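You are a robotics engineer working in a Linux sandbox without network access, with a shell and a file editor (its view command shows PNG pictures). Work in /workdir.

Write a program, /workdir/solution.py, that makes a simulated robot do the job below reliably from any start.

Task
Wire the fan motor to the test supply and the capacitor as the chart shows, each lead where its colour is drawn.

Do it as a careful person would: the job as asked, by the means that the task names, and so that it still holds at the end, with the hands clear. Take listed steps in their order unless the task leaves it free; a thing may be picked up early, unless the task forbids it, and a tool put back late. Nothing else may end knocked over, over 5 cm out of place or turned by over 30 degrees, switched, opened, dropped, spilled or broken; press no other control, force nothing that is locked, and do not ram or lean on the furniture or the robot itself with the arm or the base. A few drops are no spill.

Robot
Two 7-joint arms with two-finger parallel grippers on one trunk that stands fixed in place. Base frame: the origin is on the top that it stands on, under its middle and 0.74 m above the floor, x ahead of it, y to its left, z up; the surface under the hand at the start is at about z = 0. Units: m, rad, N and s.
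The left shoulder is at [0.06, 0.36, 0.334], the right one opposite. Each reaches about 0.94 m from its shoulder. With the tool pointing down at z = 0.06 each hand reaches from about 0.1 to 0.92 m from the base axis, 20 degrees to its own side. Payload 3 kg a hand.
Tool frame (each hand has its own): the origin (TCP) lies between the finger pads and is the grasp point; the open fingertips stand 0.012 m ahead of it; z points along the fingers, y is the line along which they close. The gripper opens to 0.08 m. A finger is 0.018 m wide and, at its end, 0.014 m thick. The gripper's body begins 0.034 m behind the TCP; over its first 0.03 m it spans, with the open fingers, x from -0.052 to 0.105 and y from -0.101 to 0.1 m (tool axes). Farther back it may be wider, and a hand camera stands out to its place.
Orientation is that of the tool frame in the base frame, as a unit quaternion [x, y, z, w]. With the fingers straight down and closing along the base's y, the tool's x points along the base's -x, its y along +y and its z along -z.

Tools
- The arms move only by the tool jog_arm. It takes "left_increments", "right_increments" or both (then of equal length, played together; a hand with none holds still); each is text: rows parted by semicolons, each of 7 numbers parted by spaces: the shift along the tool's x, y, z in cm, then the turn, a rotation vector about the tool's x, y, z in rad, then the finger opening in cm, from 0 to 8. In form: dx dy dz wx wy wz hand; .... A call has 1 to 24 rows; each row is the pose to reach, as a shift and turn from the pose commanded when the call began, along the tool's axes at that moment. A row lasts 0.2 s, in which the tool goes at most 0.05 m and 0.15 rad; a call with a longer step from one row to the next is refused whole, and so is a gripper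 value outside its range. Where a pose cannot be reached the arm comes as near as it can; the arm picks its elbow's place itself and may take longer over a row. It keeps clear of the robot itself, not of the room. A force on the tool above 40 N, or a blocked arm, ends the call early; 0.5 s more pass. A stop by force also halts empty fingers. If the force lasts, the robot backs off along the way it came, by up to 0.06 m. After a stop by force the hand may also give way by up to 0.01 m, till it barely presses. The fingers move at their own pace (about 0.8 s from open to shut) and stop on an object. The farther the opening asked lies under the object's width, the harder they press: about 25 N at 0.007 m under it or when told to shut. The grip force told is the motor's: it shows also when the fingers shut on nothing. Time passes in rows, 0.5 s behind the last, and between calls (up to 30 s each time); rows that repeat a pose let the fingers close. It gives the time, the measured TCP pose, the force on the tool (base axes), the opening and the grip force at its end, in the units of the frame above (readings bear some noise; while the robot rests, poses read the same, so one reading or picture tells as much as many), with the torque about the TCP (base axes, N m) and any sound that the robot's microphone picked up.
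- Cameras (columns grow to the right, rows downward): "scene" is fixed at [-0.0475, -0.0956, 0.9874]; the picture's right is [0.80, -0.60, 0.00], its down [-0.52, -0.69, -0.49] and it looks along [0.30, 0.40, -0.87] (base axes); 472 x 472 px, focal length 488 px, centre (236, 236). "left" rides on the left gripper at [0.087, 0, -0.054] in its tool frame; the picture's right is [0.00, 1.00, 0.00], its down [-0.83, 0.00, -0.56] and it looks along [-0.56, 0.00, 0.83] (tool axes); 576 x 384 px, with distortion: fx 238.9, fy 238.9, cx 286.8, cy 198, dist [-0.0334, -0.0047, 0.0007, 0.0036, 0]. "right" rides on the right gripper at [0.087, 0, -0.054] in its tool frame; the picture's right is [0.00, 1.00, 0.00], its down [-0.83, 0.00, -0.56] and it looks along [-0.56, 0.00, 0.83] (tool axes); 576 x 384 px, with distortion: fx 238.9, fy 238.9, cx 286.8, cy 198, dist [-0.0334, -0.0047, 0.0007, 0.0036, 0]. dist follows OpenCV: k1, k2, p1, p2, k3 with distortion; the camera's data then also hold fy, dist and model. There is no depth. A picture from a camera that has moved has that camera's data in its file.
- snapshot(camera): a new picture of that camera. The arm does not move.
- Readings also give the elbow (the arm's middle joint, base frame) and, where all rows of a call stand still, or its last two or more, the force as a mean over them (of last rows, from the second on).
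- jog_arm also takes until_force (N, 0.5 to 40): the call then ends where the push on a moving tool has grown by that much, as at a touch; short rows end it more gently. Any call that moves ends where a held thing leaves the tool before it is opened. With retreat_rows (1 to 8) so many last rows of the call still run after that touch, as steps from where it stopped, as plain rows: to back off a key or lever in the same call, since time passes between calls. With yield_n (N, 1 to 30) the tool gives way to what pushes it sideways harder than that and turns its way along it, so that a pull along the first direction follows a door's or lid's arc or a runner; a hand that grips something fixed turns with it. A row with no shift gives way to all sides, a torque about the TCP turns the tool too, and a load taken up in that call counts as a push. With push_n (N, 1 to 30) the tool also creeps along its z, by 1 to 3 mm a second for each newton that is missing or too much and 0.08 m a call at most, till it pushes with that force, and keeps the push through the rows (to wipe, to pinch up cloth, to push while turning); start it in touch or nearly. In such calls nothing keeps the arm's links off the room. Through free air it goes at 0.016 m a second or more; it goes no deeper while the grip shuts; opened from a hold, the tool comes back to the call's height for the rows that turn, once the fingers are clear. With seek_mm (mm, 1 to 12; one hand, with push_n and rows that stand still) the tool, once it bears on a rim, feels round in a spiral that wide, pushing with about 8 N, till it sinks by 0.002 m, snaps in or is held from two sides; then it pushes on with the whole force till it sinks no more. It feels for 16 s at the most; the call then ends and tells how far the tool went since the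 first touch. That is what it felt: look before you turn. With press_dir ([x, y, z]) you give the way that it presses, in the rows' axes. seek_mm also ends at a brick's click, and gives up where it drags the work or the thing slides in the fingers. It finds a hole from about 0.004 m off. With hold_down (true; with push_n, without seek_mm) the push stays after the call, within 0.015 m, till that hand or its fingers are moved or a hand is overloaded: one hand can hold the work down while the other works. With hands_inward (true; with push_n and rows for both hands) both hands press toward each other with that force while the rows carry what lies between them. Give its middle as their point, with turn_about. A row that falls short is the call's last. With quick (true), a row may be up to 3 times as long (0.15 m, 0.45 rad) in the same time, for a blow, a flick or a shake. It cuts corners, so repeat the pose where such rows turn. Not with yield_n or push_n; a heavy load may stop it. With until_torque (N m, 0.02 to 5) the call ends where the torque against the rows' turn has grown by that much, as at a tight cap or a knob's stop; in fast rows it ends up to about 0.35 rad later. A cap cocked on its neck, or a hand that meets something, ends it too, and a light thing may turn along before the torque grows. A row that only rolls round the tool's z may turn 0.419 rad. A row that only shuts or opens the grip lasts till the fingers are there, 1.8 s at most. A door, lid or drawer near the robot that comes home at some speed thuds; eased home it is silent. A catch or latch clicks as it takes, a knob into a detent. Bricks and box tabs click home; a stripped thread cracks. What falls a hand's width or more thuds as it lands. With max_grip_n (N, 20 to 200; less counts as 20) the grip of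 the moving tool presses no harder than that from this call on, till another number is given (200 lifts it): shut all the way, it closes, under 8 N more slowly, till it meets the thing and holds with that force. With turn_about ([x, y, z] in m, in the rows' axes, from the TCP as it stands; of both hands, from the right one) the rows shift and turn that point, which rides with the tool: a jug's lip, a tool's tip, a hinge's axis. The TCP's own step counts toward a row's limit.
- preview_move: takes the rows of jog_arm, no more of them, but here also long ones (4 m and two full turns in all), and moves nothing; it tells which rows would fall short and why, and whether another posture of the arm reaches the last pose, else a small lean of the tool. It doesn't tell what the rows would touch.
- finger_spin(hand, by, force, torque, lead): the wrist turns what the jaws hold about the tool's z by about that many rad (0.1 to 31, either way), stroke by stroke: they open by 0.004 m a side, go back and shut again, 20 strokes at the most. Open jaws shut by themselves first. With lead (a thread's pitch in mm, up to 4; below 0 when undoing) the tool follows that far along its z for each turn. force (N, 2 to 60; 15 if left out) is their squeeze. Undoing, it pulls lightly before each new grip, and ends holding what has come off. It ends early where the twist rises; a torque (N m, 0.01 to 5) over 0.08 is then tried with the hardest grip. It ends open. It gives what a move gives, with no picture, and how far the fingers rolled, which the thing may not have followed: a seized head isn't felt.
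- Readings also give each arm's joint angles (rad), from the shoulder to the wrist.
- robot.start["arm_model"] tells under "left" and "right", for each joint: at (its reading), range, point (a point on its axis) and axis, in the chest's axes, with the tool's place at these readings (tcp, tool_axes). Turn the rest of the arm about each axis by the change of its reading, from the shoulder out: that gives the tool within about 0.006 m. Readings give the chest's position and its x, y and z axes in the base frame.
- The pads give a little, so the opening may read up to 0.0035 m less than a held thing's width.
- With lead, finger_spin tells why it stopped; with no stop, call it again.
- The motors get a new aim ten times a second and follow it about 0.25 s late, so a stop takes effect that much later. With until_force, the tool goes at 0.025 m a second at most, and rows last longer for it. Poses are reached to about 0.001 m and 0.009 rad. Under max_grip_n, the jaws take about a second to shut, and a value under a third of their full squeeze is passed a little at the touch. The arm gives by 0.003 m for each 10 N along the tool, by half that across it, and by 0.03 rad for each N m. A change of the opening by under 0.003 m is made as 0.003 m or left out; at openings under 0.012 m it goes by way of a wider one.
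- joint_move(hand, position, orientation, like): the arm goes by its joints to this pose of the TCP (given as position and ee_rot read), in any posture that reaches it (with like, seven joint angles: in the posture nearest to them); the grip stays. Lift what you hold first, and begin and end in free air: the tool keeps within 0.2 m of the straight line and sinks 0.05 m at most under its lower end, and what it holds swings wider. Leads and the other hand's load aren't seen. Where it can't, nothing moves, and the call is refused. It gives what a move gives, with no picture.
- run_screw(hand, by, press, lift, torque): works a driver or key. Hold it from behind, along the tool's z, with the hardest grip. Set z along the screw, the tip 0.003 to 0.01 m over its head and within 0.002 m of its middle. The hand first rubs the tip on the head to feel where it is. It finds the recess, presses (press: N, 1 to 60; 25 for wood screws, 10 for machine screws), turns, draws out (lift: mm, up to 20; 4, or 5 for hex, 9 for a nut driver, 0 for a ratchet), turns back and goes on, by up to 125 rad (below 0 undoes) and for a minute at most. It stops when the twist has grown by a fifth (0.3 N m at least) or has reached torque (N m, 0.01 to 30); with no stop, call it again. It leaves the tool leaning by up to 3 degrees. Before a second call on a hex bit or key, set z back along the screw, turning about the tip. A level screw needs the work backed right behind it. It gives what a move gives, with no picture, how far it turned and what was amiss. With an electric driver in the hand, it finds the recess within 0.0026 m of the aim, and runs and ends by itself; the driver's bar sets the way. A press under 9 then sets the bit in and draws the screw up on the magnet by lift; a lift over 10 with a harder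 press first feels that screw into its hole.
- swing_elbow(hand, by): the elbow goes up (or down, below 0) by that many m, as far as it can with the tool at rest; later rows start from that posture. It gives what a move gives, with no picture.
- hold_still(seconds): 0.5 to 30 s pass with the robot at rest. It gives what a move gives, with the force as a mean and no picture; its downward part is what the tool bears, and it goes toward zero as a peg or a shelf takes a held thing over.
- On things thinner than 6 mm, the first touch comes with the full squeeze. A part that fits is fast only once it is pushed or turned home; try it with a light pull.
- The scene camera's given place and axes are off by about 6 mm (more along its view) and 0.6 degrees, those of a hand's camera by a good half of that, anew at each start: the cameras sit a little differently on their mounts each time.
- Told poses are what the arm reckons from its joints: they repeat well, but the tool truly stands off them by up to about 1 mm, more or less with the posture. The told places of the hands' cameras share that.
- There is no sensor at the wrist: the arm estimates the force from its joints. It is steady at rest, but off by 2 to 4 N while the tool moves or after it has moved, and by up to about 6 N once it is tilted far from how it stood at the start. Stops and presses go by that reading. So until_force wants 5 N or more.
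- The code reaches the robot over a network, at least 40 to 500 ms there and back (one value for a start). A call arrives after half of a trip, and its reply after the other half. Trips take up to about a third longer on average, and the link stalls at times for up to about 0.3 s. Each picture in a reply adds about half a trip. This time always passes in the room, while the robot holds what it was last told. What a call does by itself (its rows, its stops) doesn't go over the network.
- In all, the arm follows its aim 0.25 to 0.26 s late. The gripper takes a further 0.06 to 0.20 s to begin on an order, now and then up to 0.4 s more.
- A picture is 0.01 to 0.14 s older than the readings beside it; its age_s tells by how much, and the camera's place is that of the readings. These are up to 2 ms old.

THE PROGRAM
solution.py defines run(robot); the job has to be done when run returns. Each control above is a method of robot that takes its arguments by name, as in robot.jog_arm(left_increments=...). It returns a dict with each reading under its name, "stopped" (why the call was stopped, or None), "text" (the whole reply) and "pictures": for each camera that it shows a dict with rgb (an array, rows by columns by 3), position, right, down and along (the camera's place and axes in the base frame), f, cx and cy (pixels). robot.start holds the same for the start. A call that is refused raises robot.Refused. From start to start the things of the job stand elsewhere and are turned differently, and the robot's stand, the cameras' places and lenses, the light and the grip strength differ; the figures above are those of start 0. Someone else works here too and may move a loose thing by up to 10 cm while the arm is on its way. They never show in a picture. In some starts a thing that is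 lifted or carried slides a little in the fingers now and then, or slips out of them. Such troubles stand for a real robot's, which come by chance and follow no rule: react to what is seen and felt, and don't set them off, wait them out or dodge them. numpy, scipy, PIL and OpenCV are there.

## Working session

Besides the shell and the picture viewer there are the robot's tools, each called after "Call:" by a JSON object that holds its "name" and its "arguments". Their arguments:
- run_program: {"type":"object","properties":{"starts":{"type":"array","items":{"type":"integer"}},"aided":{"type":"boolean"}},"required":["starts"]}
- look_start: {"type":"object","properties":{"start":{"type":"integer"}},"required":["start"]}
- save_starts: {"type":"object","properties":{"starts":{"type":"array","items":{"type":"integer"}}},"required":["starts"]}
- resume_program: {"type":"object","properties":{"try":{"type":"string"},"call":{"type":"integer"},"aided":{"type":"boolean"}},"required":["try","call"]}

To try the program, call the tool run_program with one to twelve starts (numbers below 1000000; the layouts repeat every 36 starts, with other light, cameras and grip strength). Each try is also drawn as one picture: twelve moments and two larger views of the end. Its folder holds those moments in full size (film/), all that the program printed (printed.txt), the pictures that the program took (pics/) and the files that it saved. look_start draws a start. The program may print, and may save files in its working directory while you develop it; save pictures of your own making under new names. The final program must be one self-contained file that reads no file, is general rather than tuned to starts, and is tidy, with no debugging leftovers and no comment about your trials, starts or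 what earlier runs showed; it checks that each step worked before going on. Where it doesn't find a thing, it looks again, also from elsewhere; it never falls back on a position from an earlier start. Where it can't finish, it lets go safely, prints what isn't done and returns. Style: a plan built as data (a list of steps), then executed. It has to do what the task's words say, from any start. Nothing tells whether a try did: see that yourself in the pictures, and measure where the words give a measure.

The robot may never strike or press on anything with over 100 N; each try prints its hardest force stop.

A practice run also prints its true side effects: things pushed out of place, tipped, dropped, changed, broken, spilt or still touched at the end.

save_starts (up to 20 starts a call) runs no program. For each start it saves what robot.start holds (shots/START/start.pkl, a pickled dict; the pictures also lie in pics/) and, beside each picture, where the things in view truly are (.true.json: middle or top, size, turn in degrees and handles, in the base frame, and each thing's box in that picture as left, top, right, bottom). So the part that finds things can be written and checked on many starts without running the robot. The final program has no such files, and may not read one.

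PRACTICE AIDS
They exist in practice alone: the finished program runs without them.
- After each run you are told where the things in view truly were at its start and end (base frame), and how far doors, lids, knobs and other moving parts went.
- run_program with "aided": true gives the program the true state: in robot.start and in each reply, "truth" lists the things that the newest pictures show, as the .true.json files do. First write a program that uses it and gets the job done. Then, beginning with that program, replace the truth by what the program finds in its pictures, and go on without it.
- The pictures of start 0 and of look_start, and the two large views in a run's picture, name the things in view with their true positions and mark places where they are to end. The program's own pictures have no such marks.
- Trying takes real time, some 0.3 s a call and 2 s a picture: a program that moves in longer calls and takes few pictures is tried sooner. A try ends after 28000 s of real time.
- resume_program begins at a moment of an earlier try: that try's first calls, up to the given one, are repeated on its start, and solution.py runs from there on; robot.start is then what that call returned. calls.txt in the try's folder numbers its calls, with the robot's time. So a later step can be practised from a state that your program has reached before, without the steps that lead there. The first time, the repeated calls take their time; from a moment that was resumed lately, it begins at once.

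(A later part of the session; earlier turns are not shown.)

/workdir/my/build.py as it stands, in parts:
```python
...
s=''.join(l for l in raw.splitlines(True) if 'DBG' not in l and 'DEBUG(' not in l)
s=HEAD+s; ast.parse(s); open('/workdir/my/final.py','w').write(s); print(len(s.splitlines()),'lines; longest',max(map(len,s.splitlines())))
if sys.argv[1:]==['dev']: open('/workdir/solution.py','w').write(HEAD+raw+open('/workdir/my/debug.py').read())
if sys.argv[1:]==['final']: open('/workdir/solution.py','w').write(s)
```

```bash
cd /workdir && cat src/task.py
```

```text
# ---------------------------------------------------------------- the job

Step = namedtuple("Step", "action socket")
TRIES = 8
SMOOTH = 10.0  # where room is short, a plug is moved into the open rather than taken by a route that costs more
STILL = np.zeros((8, 3))
RESTING = 0.006  # how far short of home a plug rests under a light push
GIVE = 0.00025  # how far the arm gives for each newton
PATIENCE = 3000  # seconds after which nothing new is begun


class Job:
    def __init__(self, robot):
        self.body = Body(robot)
        self.bench = Bench(self.body)
        self.planner = Planner(self.body, self.bench)
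        self.held, self.leading, self.tries = None, False, 0
        self.offset = np.zeros(3)

    def aim(self, way):
        """Looks at what is to be taken from close by; gives the pose that takes it."""
        bench, hold, (colour, spot, _, _) = self.bench, way.hold, way.plug
        view = bench.picture(way.hand)
        bench.note(way.hand, view)
        if hold.site:
            expected = np.r_[place(spot, np.array([hold.site]))[0, :2], spot[2] + hold.site[2]]
            found, sure = fit_cable(view, colour_maps(view)[colour], expected)
        else:
            expected = spot
            yaws = spot[2] + np.arange(-3, 4) * 0.12
            found, sure = fit_plug(view, colour_maps(view), colour, middle_of(spot)[:2], yaws, 0.014)
            bench.set_clutter(min(bench.plugs(colour), key=lambda seen: norm(seen.spot[:2] - found[:2]), default=None))
        print("DBG aim", ((found - expected) * [1000, 1000, 57]).round(1), round(sure, 2))
        if sure < 0.45:
            bench.loose = [plug for plug in bench.loose if plug is not way.plug]
            raise Trouble(f"the {colour} lead is not where it was")
        (position, axes), spin = way.poses[1], turn(2, found[2] - expected[2])
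        return lying(found)[0] + spin @ (position - lying(expected)[0]), spin @ axes

    def take(self, route):
        """Takes a plug or its cable off the bench."""
        body, bench, way = self.body, self.bench, route.take
        hand, colour = way.hand, way.plug.colour
        bench.set_clutter()
        body.go(hand, route.path[0])
        body.grip(hand, way.opening)
        pose = self.aim(way)
        above = shifted(pose, 0.35 * (way.poses[0][0] - way.poses[1][0]))
        own, room = body.tool_clearance([above, pose], way.opening)
        if min(own.min(), room.min()) < -0.002:
            raise Trouble(f"there is no room to take the {colour} lead")
        bench.taken += 1
        if body.glide(hand, above):
            body.glide(hand, pose, step=0.005, until_force=12)
        self.offset = (body.pose(hand)[0] - pose[0]) @ pose[1]
        if norm(self.offset) > 0.0045:
            print("DBG down", (self.offset * 1000).round(1), body.state[hand + "_ft_force"], body.state["stopped"])
            body.glide(hand, way.poses[0], until_force=30)
            raise Trouble(f"the fingers did not get down to the {colour} lead")
        body.grip(hand, 0)
        self.held = route
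        DEBUG(self, "grip")
        self.check_grip()

    def holding(self):
        way = self.held.take
        width = self.body.width(way.hand)
        return 0.001 < width < 0.007 if way.hold.back <= 0 else 0.0105 < width < 0.0185

    def check_grip(self):
        if not self.holding():
            print("DBG width", self.body.width(self.held.take.hand))
            raise Trouble(f"the fingers do not hold the {self.held.take.plug.colour} lead")

    def carry(self, path):
        self.body.sweep(self.held.take.hand, path, 18)
        self.check_grip()

    def release(self, *away):
        hand = self.held.take.hand
        self.body.grip(hand, AJAR)
        self.held = None
        self.body.glide(hand, *away, until_force=25)

    def lay(self, way):
        """Lays what is held on the bench, and looks how it came to lie."""
        bench, plug = self.bench, self.held.take.plug
        if self.body.glide(way.hand, between(*way.poses, 0.7)):
            self.body.glide(way.hand, between(*way.poses, 0.98), step=0.005, until_force=10)
        bench.moved[plug.colour] = way.plug.spot, self.leading
        bench.loose = [known for known in bench.loose if known is not plug] + [way.plug]
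        self.release(way.poses[0])
        bench.note(way.hand, bench.picture(way.hand))

    def bear(self, shifts, force, **options):
        """Pushes the held plug toward the panel, while the hand makes small shifts."""
        body, hand = self.body, self.held.take.hand
        pose = body.pose(hand)
        poses = [shifted(pose, shift) for shift in shifts]
        body.jog(hand, poses, push_n=force, press_dir=(EX @ pose[1]).tolist(), **options)
        DEBUG(self, f"press{force}")

    def press(self, shifts, force, **options):
        """Pushes only a plug that has not yet snapped in."""
        if not self.body.snapped:
            self.bear(shifts, force, **options)

    def shove(self, hand, step, force):
        """Adds to a full push for a moment; a stop at the robot's force limit is no knock here."""
        body = self.body
        if not body.snapped:
            kept, body.knocks = (body.knocks, body.wary), 0
            body.glide(hand, shifted(body.pose(hand), 0.006 * EX), step=step, until_force=force)
            body.knocks, body.wary = kept
            DEBUG(self, f"pressS{force}")

    def find_hole(self, hand, before, home, up):
        """Feels for the hole with a light push, if need be a little lower and higher; tells whether the pin sank in."""
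        body = self.body
        for rise in (0, -0.006, 0.005):
            starts = [shifted(before, rise * up - back * EX) for back in (0, 0.004, -0.002)]
            if any(body.glide(hand, start, step=0.005, until_force=14) for start in starts):
                self.check_grip()
                DEBUG(self, "before")
                self.press(STILL[:3], 12, seek_mm=4)
                short = (home[0] - body.pose(hand)[0])[0]
                if body.snapped or "sank" in (body.state["stopped"] or "") or short < 0.009:
                    return short > -0.004
                self.pull_out(hand, before)
        return False

    def pull_out(self, hand, before):
        body = self.body
        for _ in range(2):
            pose = body.pose(hand)
            body.jog(hand, [shifted(pose, (before[0] - pose[0]) * EX * i / 8) for i in range(1, 9)])

    def lever(self, hand, home, up):
        """A plug that sits askew in the fingers jams in the hole's mouth; it is levered straight till it slides on."""
        body = self.body
        jammed = body.pose(hand)[0]
        sense = -1 if (jammed - home[0]) @ up > 0 else 1
        steps, gone = 2 + round(abs((jammed - home[0]) @ up) / 0.002), 0
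        for way in [sense] * steps + [-sense] * (steps + 3):
            if -way * up @ body.state[hand + "_ft_force"] < 16:
                self.press(STILL[:6] + 0.002 * way * up, 14)
                gone += way
            if body.pose(hand)[0][0] > max(jammed[0] + 0.003, home[0][0] - 0.008):
                return
        self.press(STILL[:6] - 0.002 * gone * up, 14)

    def push_home(self, hand, home, up):
        """Pushes till the plug snaps in: steadily, then harder, then with a wiggle. A grip that slides is renewed."""
        def jammed(short):
            offset = self.body.pose(hand)[0] - home[0]
            return offset[0] < -short or abs(offset @ up) > 0.0035

        phases = np.linspace(0, 2 * PI, 21)[1:, None]
        wiggle = 0.0012 * (np.sin(phases) * up + np.sin(2 * phases) * np.cross(up, EX))
        for short, harder in ((0.008, (0.0003, 8)), (0.002, (0.0015, 14))):
            self.press(STILL, 28)
            if jammed(short):
                self.lever(hand, home, up)
            self.press(STILL, 28)
            deep = not jammed(0.009)
            for push in (partial(self.shove, hand, *harder), partial(self.press, wiggle, 30)):
                push()
                if not self.body.snapped and self.body.pose(hand)[0][0] > home[0][0] - 0.0015:
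                    if not deep:
                        return
                    self.regrip(hand, home)

    def regrip(self, hand, home):
        """Takes a new grip on a plug whose pin rests in the hole, just short of home."""
        body = self.body
        body.jog(hand, [shifted(body.pose(hand), GIVE * min(body.state[hand + "_ft_force"][0], -4) * EX)])
        body.grip(hand, AJAR)
        behind = shifted(body.pose(hand), (home[0] - body.pose(hand)[0] - RESTING) * EX)
        body.glide(hand, behind, step=0.005, until_force=30)
        body.grip(hand, 0)
        DEBUG(self, "pressR")
        self.check_grip()

    def enter_by_stages(self, ahead, hand, before, home, up):
        """Sets the pin in the hole with a grip that is too far ahead for the last push, then moves the grip back.
        The hand may meet the panel on the way, so it creeps, and feels for the hole only if that fails."""
        def depth():
            return PIN + (body.pose(hand)[0] - seated[0])[0]

        body, seated = self.body, shifted(home, ahead * EX)
        if body.glide(hand, before, step=0.005, until_force=14):
            self.check_grip()
            DEBUG(self, "before")
            body.glide(hand, shifted(seated, -RESTING * EX), step=0.001, until_force=12)
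            DEBUG(self, "pressC")
        if norm(seated[0] - body.pose(hand)[0]) > 0.009 and not self.find_hole(hand, before, seated, up):
            return False
        if depth() < 0.008:
            self.lever(hand, shifted(seated, -0.002 * EX), up)
        if depth() < 0.0065:
            return False
        self.regrip(hand, shifted(body.pose(hand), (RESTING - ahead) * EX))
        return True

    def push_in(self, socket, way):
        """Seats the held plug and lets go of it."""
        body, hand = self.body, way.hand
        gate, before, home = (shifted(pose, pose[1] @ self.offset) for pose in way.poses)
        up, body.snapped = held_frame(home, way.hold)[1][:, 2], False
        DEBUG(self, home)
        ahead = (self.bench.mouth(socket) - held_frame(way.poses[2], way.hold)[0])[0]
        enter = partial(self.enter_by_stages, ahead) if ahead > 0.001 else self.find_hole
        if enter(hand, before, home, up):
            self.push_home(hand, home, up)
            if not body.snapped:
                self.pull_out(hand, before)
            if not self.holding():
                self.regrip(hand, home)
                self.push_home(hand, home, up)
        if not body.snapped:
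            self.pull_out(hand, before)
            body.glide(hand, before, gate, step=0.005, until_force=20)
            raise Trouble(f"the plug did not snap into {socket}")
        self.bench.seated.add(socket)
        self.bear(STILL[:6], 15)
        body.glide(hand, shifted(body.pose(hand), -0.002 * EX))
        DEBUG(self, "pressE")
        self.release(withdrawn(body.pose(hand), 0.012), shifted(body.pose(hand), gate[0] - before[0] - 0.008 * EX))
        body.glide(hand, shifted(body.pose(hand), 0.05 * EZ))

    def let_go(self):
        """Lays what the hand still holds back where it came from, or else on what is under it."""
        body, (way, _, path, _) = self.body, self.held
        try:
            self.check_grip()
            passed = norm(body.arms[way.hand].pose(path)[0] - body.pose(way.hand)[0]).argmin()
            self.carry(path[max(passed, 1):0:-1])
            self.lay(way)
        except Trouble:
            pose = body.pose(way.hand)
            if self.holding():
                body.glide(way.hand, shifted(pose, (0.02 - pose[0][2]) * EZ), step=0.005, until_force=10)
            self.release(shifted(pose, max(0.075 - pose[0][2], 0) * EZ))

    def move(self, route, socket=None):
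        """Takes a plug along a route; a pose at which that goes wrong is shunned from then on."""
        bench, plug = self.bench, route.take.plug
        at_stake, self.leading = route.take, bench.leads_the_way(plug)
        try:
            self.take(route)
            at_stake = route.put
            if route.put.via:
                bench.loose = [known for known in bench.loose if known.colour != plug.colour]
                bench.moved.pop(plug.colour, None)
            self.carry(route.path[1:])
            if route.put.plug:
                self.lay(route.put)
            else:
                self.push_in(socket, route.put)
        except Trouble:
            self.planner.failures.append(at_stake.poses[-1])
            if self.held:
                self.let_go()
            raise

    def loose_plugs(self, socket):
        """The plugs that may go into a socket, the one that should first."""
        return sorted(self.bench.search(self.bench.chart[socket]), key=self.bench.leads_the_way, reverse=True)

    def put_aside(self, socket):
        """Gets this socket's lead off the strip before the panels, where another lead is to be laid out first."""
        plugs = self.loose_plugs(socket)
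        face = self.bench.panels[MOTOR, 0]
        clear = all(plug.spot[0] > face - 0.02 and (plug.cable[:, 0] > face - 0.08).all() for plug in plugs)
        if clear or self.bench.partner(socket) in self.bench.seated:
            return True
        routes = (self.planner.route_aside(plug, PANEL_OF[self.bench.partner(socket)]) for plug in plugs)
        route = next(filter(None, routes), None)
        if route:
            self.move(route)
        return True

    def routes(self, socket, puts):
        """What can be done toward seating a plug, the most direct first. After some tries either plug will do."""
        bench, planner, partner = self.bench, self.planner, self.bench.partner(socket)
        plugs = self.loose_plugs(socket)
        fit = [plug for plug in plugs if partner in bench.seated or bench.leads_the_way(plug) or self.tries > 4]
        for limit in (SMOOTH, BARRED) if planner.cramped() and self.tries < 4 else (BARRED,):
            yield from (planner.route_to_socket(plug, puts, limit) for plug in fit)
            yield from (planner.route_to_stage(plug, puts, limit) for plug in fit)
        self.tries += 2  # the last resorts use up more tries
        yield from (planner.route_aside(plug, PANEL_OF[partner]) for plug in plugs if partner not in bench.seated)
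        yield from (planner.route_to_stage(plug, puts) for plug in plugs[len(fit):])

    def plug_in(self, socket):
        """Seats a plug of the charted colour; one that lies awkwardly is first moved into the open."""
        bench = self.bench
        if PANEL_OF[socket] != MOTOR and bench.partner(socket) not in bench.seated:
            return True
        puts = self.planner.ways_to_socket(socket)
        if not puts:
            print(f"no hand can get at {socket}")
            return True
        route = next(filter(None, self.routes(socket, puts)), None)
        if not route:
            bench.taken += 1
            raise Trouble(f"there is no way to take the {bench.chart[socket]} lead to {socket}")
        self.move(route, socket)
        return socket in bench.seated

    def work_off(self, step):
        self.planner.failures, self.tries = [], 0
        while self.tries < TRIES and step.socket not in self.bench.seated and self.body.state["time_s"] < PATIENCE:
            self.tries += 1
            try:
                if step.action(self, step.socket):
                    return
            except Trouble as why:
                print(why)

    def stand_clear(self):
        with suppress(Trouble, Stuck):
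            if self.held:
                self.let_go()
        for hand in HANDS:
            with suppress(Trouble, Stuck):
                self.body.park(hand)


def make_plan(bench):
    """Lead by lead, the motor's end first; of two leads on one side the later one is put aside before."""
    plan = []
    for first, second in (("LINK", "START"), ("COMMON", "MAIN")):
        plan.append(Step(Job.put_aside, second))
        plan += [Step(Job.plug_in, end) for socket in (first, second) for end in (socket, bench.partner(socket))]
    return plan


def run(robot):
    job = Job(robot)
    bench = job.bench
    try:
        bench.survey()
        bench.read_chart()
        DEBUG(job, "survey")
        for _ in range(2):
            for step in make_plan(bench):
                job.work_off(step)
            bench.inspect()
            if bench.seated == set(NAMES):
                break
    except (Trouble, Stuck) as why:
        print(why)
    job.stand_clear()
    DEBUG(job, "end")
    missing = [socket for socket in NAMES if socket not in bench.seated]
    print("Not wired: " + ", ".join(missing) if missing else "All four leads are plugged in as the chart shows.")
```

```bash
cd /workdir && python -c "
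from PIL import Image
fs=['runs/067_start390/pics/%s_left.png'%n for n in ('386','402','415','248')]
W=Image.new('RGB',(1152,768))
for i,f in enumerate(fs): W.paste(Image.open(f),((i%2)*576,(i//2)*384))
W.save('my/z.png')
fs=['runs/067_start389/pics/%s.png'%n for n in ('197_left','206_left','211_left','278_left','287_right','306_left')]
W=Image.new('RGB',(1728,768))
for i,f in enumerate(fs): W.paste(Image.open(f),((i%3)*576,(i//3)*384))
W.save('my/z2.png')
"; sed -n 200,260p runs/067_start389/calls.txt | tr '\n' ';'
```

```text
200 575.0 s jog_arm;201 576.6 s joint_move;202 577.8 s jog_arm;203 579.5 s joint_move;204 581.2 s jog_arm;205 582.3 s joint_move;206 587.0 s jog_arm;207 587.9 s joint_move;208 588.9 s jog_arm;209 589.8 s joint_move;210 591.9 s jog_arm;211 592.9 s joint_move;212 595.2 s jog_arm;213 596.0 s joint_move;214 597.8 s jog_arm;215 601.7 s jog_arm;216 602.5 s jog_arm;217 603.9 s jog_arm;218 604.8 s jog_arm;219 605.8 s jog_arm;220 607.9 s jog_arm;221 609.7 s jog_arm;222 610.5 s jog_arm;223 611.8 s jog_arm;224 613.8 s jog_arm;225 616.4 s jog_arm;226 622.3 s joint_move;227 624.0 s joint_move;228 625.8 s joint_move;229 627.1 s joint_move;230 627.1 s snapshot;231 634.4 s joint_move;232 636.1 s joint_move;233 637.4 s joint_move;234 640.1 s joint_move;235 643.2 s joint_move;236 644.9 s joint_move;237 646.2 s jog_arm;238 646.2 s snapshot;239 648.9 s jog_arm;240 650.5 s jog_arm;241 651.6 s jog_arm;242 656.1 s jog_arm;243 660.0 s jog_arm;244 662.5 s jog_arm;245 664.2 s jog_arm;246 668.8 s jog_arm;247 670.5 s jog_arm;248 671.3 s jog_arm;249 672.6 s jog_arm;250 674.8 s jog_arm;251 677.4 s jog_arm;252 679.8 s joint_move;253 682.3 s joint_move;254 684.1 s joint_move;255 686.2 s joint_move;256 686.2 s snapshot;257 690.1 s joint_move;258 690.1 s snapshot;259 701.4 s joint_move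;260 703.8 s joint_move;
```

View /workdir/my/z.png

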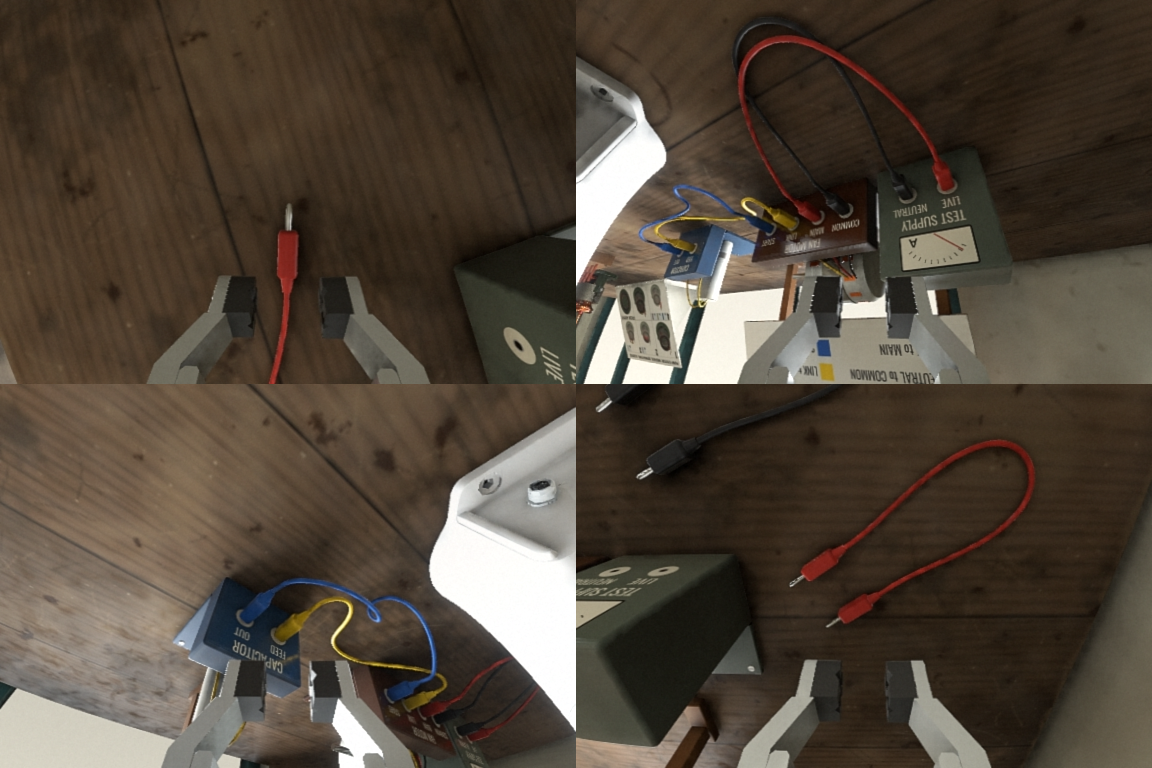

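View /workdir/my/z2.png

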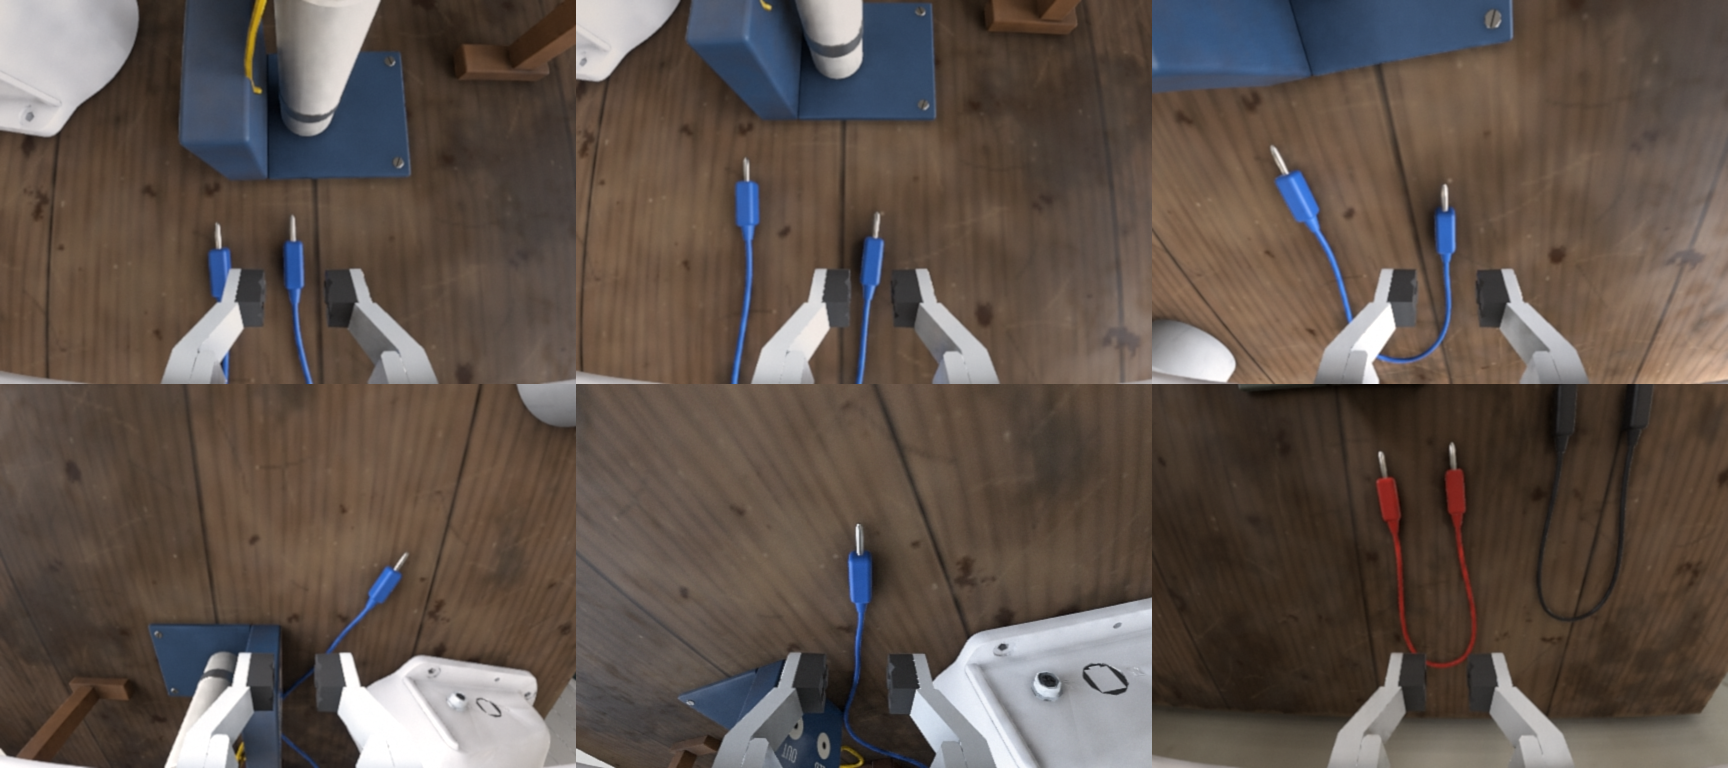

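```bash
cd /workdir && python -c "
from PIL import Image
fs=['runs/067_start389/pics/%s.png'%n for n in ('049_left','062_left','094_left','098_left','100_left','111_left','117_left','121_left')]+['runs/067_start389/film/04_238s.png']
W=Image.new('RGB',(1728,1152+90))
for i,f in enumerate(fs): W.paste(Image.open(f),((i%3)*576,(i//3)*384))
W.save('my/z2.png')
"
```

```text
(no output)
```

View /workdir/my/z2.png

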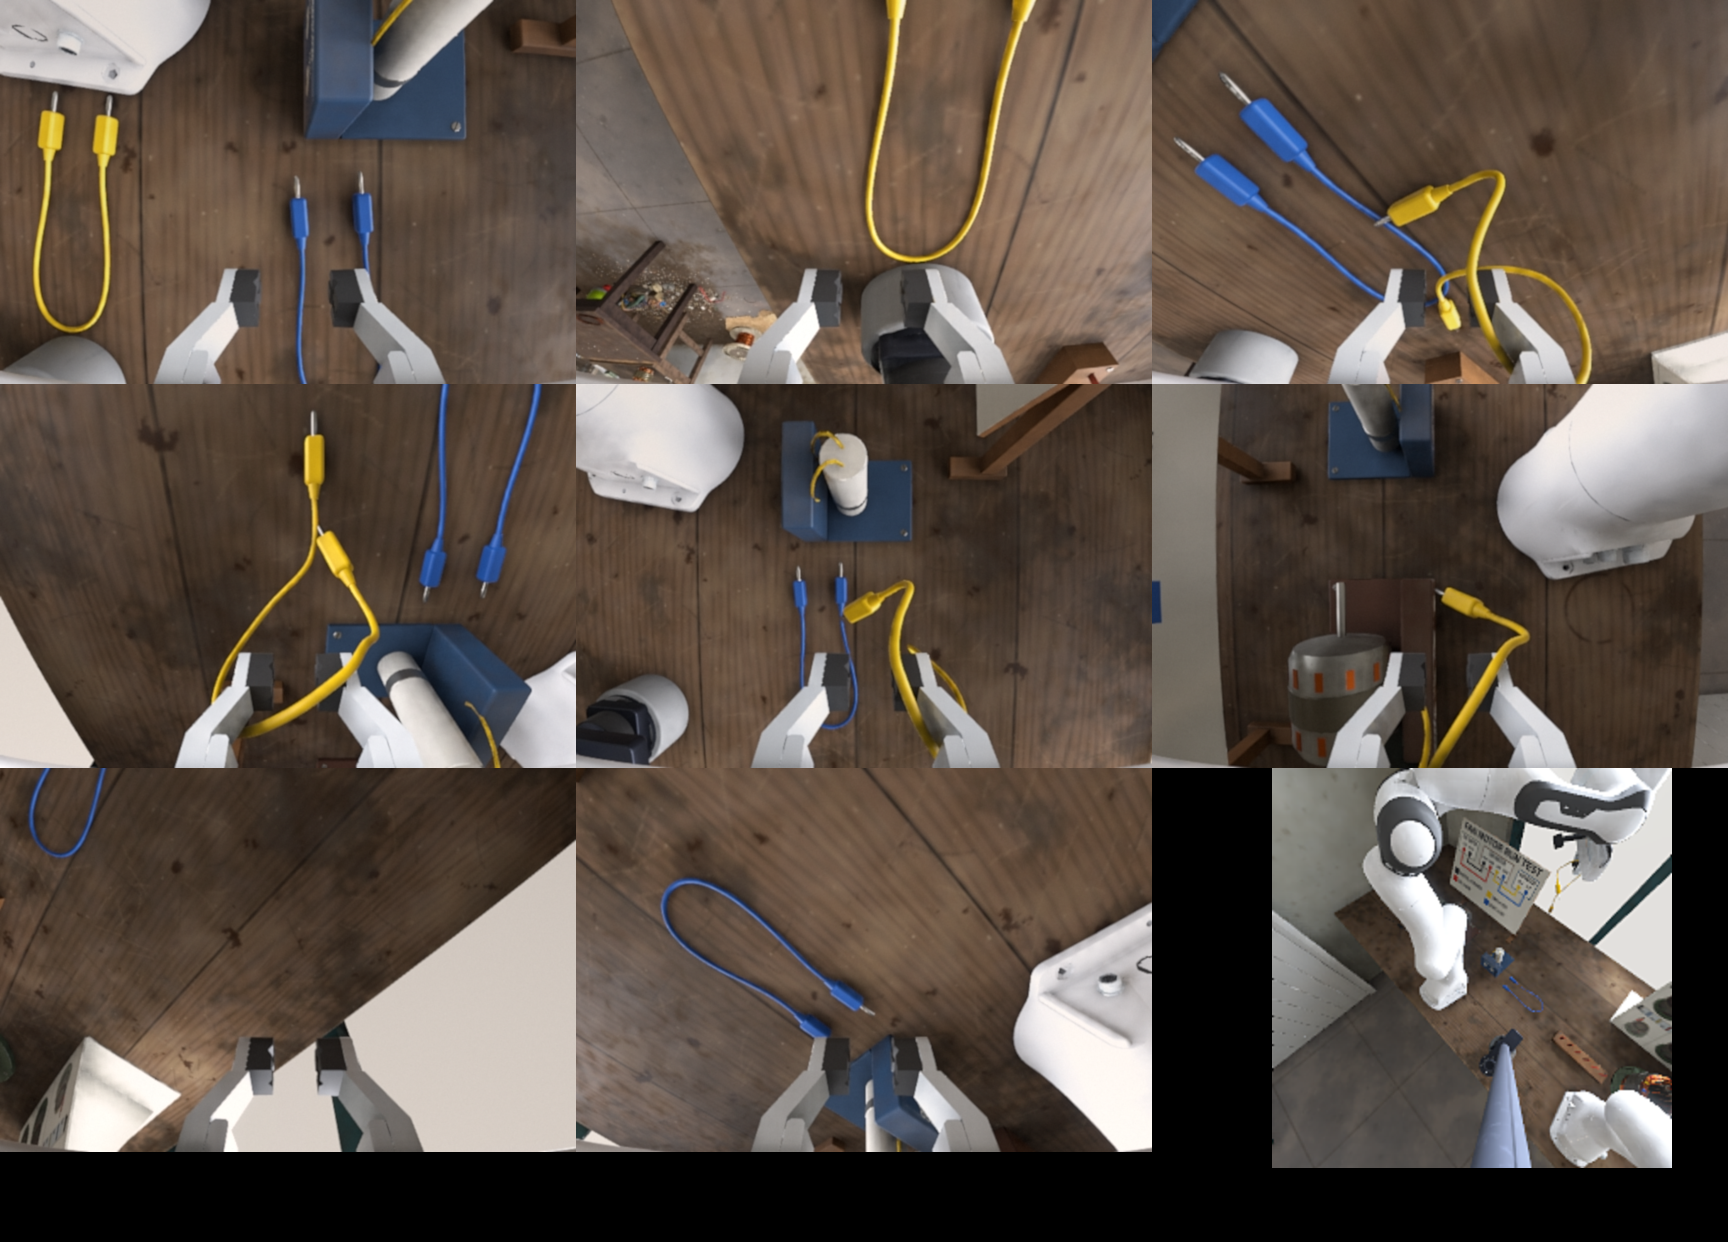

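```bash
cd /workdir && for r in 065_start245 065_start281 065_start317 065_start353; do echo == $r; grep -v "^DBG \(view\|note\|look\)" runs/$r/log.txt | cut -c1-190 | awk '/survey/{f=1} f' | head -32; done; grep -l "did not keep" runs/06[3-7]*/printed.txt
```

```text
== 065_start245
== 065_start281
== 065_start317
== 065_start353
runs/064_start262/printed.txt
runs/067_start389/printed.txt
```

```bash
cd /workdir && sed -n 150,330p src/plan.py
```

```text
    def snag(self, plug, pose, opening):
        """A cost for cables that lie where the fingers come down."""
        across = pose[1][:2, 1]
        cost = 0
        for lead in self.bench.loose:
            along, aside = np.abs((lead.cable[:, :2] - pose[0][:2]) @ [[-across[1], across[0]], across]).T
            foreign = aside >= 0.008 * (lead.colour == plug.colour)
            cost += 3 * ((along < 0.015) & (aside < opening / 2 + 0.016) & foreign).any()
        return cost

    def ways_to_plug(self, plug, grips, skews=(0.0,)):
        """The ways to take a plug off the bench, or to lay it there, with the given pairs of hand and hold.
        Fingers that come down askew turn the plug as they shut."""
        ways = []
        for (hand, hold), skew in product(grips, skews):
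            pose = grasp(lying(plug.spot), hold._replace(back=0, site=(-hold.back, 0, skew)) if skew else hold)
            opening = WIDE if skew else OPEN
            starts = (shifted(pose, HOVER * EZ), withdrawn(pose, HOVER))
            descents = [between(start, pose, i / 4) for start in starts for i in range(5)]
            own, room = self.body.tool_clearance(descents, opening)
            costs = tightness(own - 0.005, room - 0.003).reshape(2, -1).max(1) + (0, 0.3)
            costs += 1.1 * bool(skew) + 2 * abs(skew) + BARRED * (abs(skew) > 0.3 and 0 < hold.back < 0.01)
            costs += self.snag(plug, pose, opening)
            if costs.min() < BARRED:
                ways += self.way(hand, hold, plug, [starts[costs.argmin()], pose], opening, costs.min())
        return ways

    def ways_to_move(self, plug):
        """The ways to take a plug that is only to be laid elsewhere: by its body, its pin, or the cable near it."""
        self.bench.set_clutter(plug)
        ways = self.ways_to_plug(plug, list(product(HANDS, MOVE_HOLDS)), SKEWS)
        if self.bench.anchor(plug.colour) is not None:
            found = self.ways_to_plug(plug, list(product(HANDS, PIN_HOLDS)), SKEWS)
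            ways += [way._replace(costs=way.costs + 3) for way in found]
        self.bench.set_clutter()
        sites = 0
        for count, spot in list(enumerate(plug.cable))[1:-1:2]:
            site = (*(spot - plug.spot)[:2] @ turn(2, plug.spot[2])[:2, :2], spot[2] - plug.spot[2])
            grips = [(hand, hold._replace(site=site)) for hand in HANDS for hold in CABLE_HOLDS]
            found = self.ways_to_plug(plug, grips)
            ways += [way._replace(costs=way.costs + 2.5 + 0.4 * count + 2 * abs(way.hold.pitch)) for way in found]
            sites += bool(found)
            if sites == 3:
                break
        return sorted(ways, key=lambda way: way.costs.min())

    def leeway(self, plug, hold):
        """The gaps that a carried plug must keep: to the room, to the air over the motor, and the slack in its lead."""
        origin, axes = held_frame((np.zeros(3), np.eye(3)), hold)
        ends = np.array([origin + axes[:, 0] * x for x in (PIN, 0, -BODY - BOOT)])
        anchor = self.bench.anchor(plug.colour)
        corner = np.r_[self.bench.panels[MOTOR] - (0, 0.085), 0]
        fender = Box((0, -0.03, 0), (0.02, 0.01, 0.09), corner, turn(2, PI / 4))
        walls = [Box((0, 0, 0), (0.1, 0.17, 0.2), corner)] + [fender] * self.cramped()

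        def spare(positions, frames):
            points = positions[:, None] + ends @ np.swapaxes(frames, 1, 2)
            slack = TETHER + 0.05 - norm(points[:, 2] - (points[:, 2] if anchor is None else anchor))
            return np.c_[np.min([self.body.room(points)] + [wall.distance(points) for wall in walls], 0), slack]
        return spare

    def lane(self, begin, end):
        """Points on the bench between two places that lead round the panels' front, so that a cable stays free."""
        if self.lanes is None:
            supply, motor, capacitor = np.c_[self.bench.panels, np.zeros(3)]
            blocks = [Box((0, -0.055, -1), (1, 0.055, 1), panel) for panel in (supply, capacitor)]
            blocks += [Box((0, -0.085, -1), (1, 0.1, 1), motor), Box((-1, -0.06, -1), (0.09, 0.06, 1)),
                       Box((-1, -0.09, -1), (0.09, 0.09, 1), self.body.arms["left"].shoulder)]
            toll = 1 + 8 * np.exp(-np.min([block.distance(LANES) for block in blocks], 0) / 0.02)
            lengths = gaps(LANES, LANES)
            self.lanes = lengths * (lengths < 0.046) * (toll + toll[:, None])
        first, last = gaps(np.array([begin, end]), LANES).argmin(1)
        previous, nodes = dijkstra(self.lanes, indices=last, return_predecessors=True)[1], [first]
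        while nodes[-1] != last:
            nodes.append(previous[nodes[-1]])
        points = np.vstack([begin, LANES[nodes[1:-1]], end]) * [1, 1, 0]
        points[1:-1] = (points[:-2] + 2 * points[1:-1] + points[2:]) / 4
        return points

    def carrying(self, begin, via, end, hold):
        """The tool's poses as it carries a plug from one pose to another: along a lane, then through the frames."""
        first, second, *rest = [held_frame(begin, hold), *via, held_frame(end, hold)]
        points = self.lane(first[0], second[0])
        lengths = np.r_[0, np.cumsum(norm(np.diff(points, axis=0)) + 1e-6)]
        frames = [first]
        for point, share in zip(points[1:-1], lengths[1:] / lengths[-1]):
            origin, axes = between(first, second, share)
            frames.append((point + max(origin[2], LOW) * EZ, axes))
        frames += [second] + rest
        legs = [norm(b[0] - a[0]) / 0.03 + angle_between(a[1], b[1]) / 0.2 for a, b in zip(frames, frames[1:])]
        effort, numbers = np.cumsum([0] + legs), np.linspace(0, len(frames) - 1.000001, len(frames))
        marks = np.interp(np.linspace(0, effort[-1], int(effort[-1]) + 3), effort, numbers)
        return [grasp(between(*frames[int(mark):int(mark) + 2], mark % 1), hold) for mark in marks]

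    def join(self, take, put):
        """The route by a way to take a plug and a way to set it."""
        body, hand = self.body, take.hand
        self.bench.set_clutter(take.plug)
        begin, end = between(*take.poses, 0.55), between(*put.poses[:2], 0.55 if put.plug else 0.2)
        carried = self.carrying(begin, put.via, end, take.hold)
        poses = take.poses + carried + put.poses[1:] + put.poses[:1]
        free = np.pad(np.ones(len(carried) - 2, bool), (3, len(put.poses) + 1))
        with body.alone(hand):
            path, cost = body.ease(hand, poses, free, self.leeway(take.plug, take.hold))
        path = np.vstack([path[0], path[2:2 + len(carried)]])
        print("DBG   route", take.plug.colour, take.plug.spot.round(3), hand, take.hold.flip, round(np.degrees(take.hold.pitch)), take.hold.back, take.hold.site and np.round(take.hold.site, 2), "cost", round(take.costs.min(), 1), round(put.costs.min(), 1), round(cost, 1), len(path))
        return Route(take, put, path, cost + take.costs.min() + put.costs.min() + 0.1 * body.effort(hand, path[0]))

    def route(self, takes, puts, count=10, limit=BARRED):
        """The best route by some ways to take a plug and some to set it, or None."""
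        pairs = [(take, put) for take in takes for put in puts if take[:2] == put[:2]]
        costs = np.array([(take.costs[:, None] + put.costs + 0.7 * norm(take.postures[:, None] - put.postures)).min()
                          for take, put in pairs])
        best = None
        for _ in range(min(count, len(pairs))):
            take, put = pairs[costs.argmin()]
            if best and costs.min() > best.cost - 1:
                break
            costs[costs.argmin()] = np.inf
            route = self.join(take, put)
            alike = [way.hand == take.hand and angle_between(way.poses[1][1], take.poses[1][1]) < 0.3
                     for way, _ in pairs]
            costs += np.multiply(alike, 0.7 if route.cost < BARRED else 2)
            if route.cost < (best.cost if best else min(limit + put.costs.min(), BARRED)):
                best = route
        return best

    def route_to_socket(self, plug, puts, limit=BARRED):
        self.bench.set_clutter(plug)
        return self.route(self.ways_to_plug(plug, {put[:2] for put in puts}, SKEWS), puts, limit=limit)

    def stages(self, plug, puts):
        """Open spots to which a plug can be moved and from which it can be taken to its socket, the nearest first."""
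        body, bench = self.body, self.bench
        bench.set_clutter(plug)
        facing = np.arctan2(*puts[0].via[0][1][1::-1, 0])
        spots, anchor = STAGES + [0, 0, facing], bench.anchor(plug.colour)
        if anchor is not None:
            reach = place(spots, STAGE_OUTLINE)[:, 2] - anchor
            spots -= unit(reach * [1, 1, 0]) * (norm(reach) + 0.001 - TETHER).clip(0, 0.025)[:, None]
        outline = place(spots, STAGE_OUTLINE)
        strewn = np.vstack([np.zeros((1, 3))] + [np.vstack([lead.cable, middle_of(lead.spot)]) for lead in bench.loose
                                                 if lead.colour != plug.colour])
        free = np.min([body.room(outline, -1.0).min(1), gaps(outline[..., :2], strewn[:, :2])[:, :3].min((1, 2)),
                       norm(outline - body.arms["left"].shoulder * [1, 1, 0]).min(1) - 0.12,
                       outline[..., 0].min(1) + 0.03], 0)
        shift, spin = norm(spots[:, :2] - plug.spot[:2]), np.abs(STAGES[:, 2] - wrap(plug.spot[2] - facing))
        costs = 12 * shift + (0.8 if anchor is None else 2) * spin + 0.3 * np.abs(STAGES[:, 2])
        costs += 5 * np.exp(-free.clip(0) / 0.025)
        costs += 0.5 * len(self.failures) * body.random.random(len(spots)) + BARRED * ((shift < 0.02) | (spin > 3))
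        if anchor is not None:
            costs += BARRED * (np.abs(norm(outline[:, 2] - anchor) - 0.2) > TETHER - 0.2)
        tried, holds = [], {put.hold for put in puts}
        for spot in spots[np.argsort(costs)[:min((costs < BARRED).sum(), 1500)]]:
            if any(norm(spot[:2] - old[:2]) < 0.06 and abs(wrap(spot[2] - old[2])) < 0.6 for old in tried):
                continue
            bench.set_clutter(plug)
            own, room = body.tool_clearance([grasp(lying(spot), hold) for hold in holds], 2 * OPEN)
            if np.minimum(own - (0.02 if anchor is None else 0.012), room - 0.01).max() > 0:
                tried.append(spot)
                yield plug._replace(spot=spot, cable=plug.cable[:0])

    def route_to_stage(self, plug, puts, limit=BARRED):
        """A route that lays a plug where it can be taken for one of the ways to its socket."""
        takes = self.ways_to_move(plug)[:14]
        for stage in islice(self.stages(plug, puts), 12 if takes else 0):
            lays = self.ways_to_plug(stage, {take[:2] for take in takes})
            if lays and self.route(self.ways_to_plug(stage, {put[:2] for put in puts}), puts, 2, limit):
                route = self.route(takes, lays, 3, limit + 4)
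                if route:
                    return route
        return None

    def route_aside(self, plug, panel):
        """A route that takes a whole lead out of the way."""
        takes = self.ways_to_move(plug)[:20]
        lifted, (x, y, _, yaw) = ASIDE[panel]
        spot = np.r_[self.bench.panels[panel] + (x, y), np.radians(yaw)]
        lays = self.ways_to_plug(plug._replace(spot=spot, cable=plug.cable[:0]), {take[:2] for take in takes})
        return self.route(takes, [lay._replace(via=[self.station(panel, *lifted)]) for lay in lays])
```

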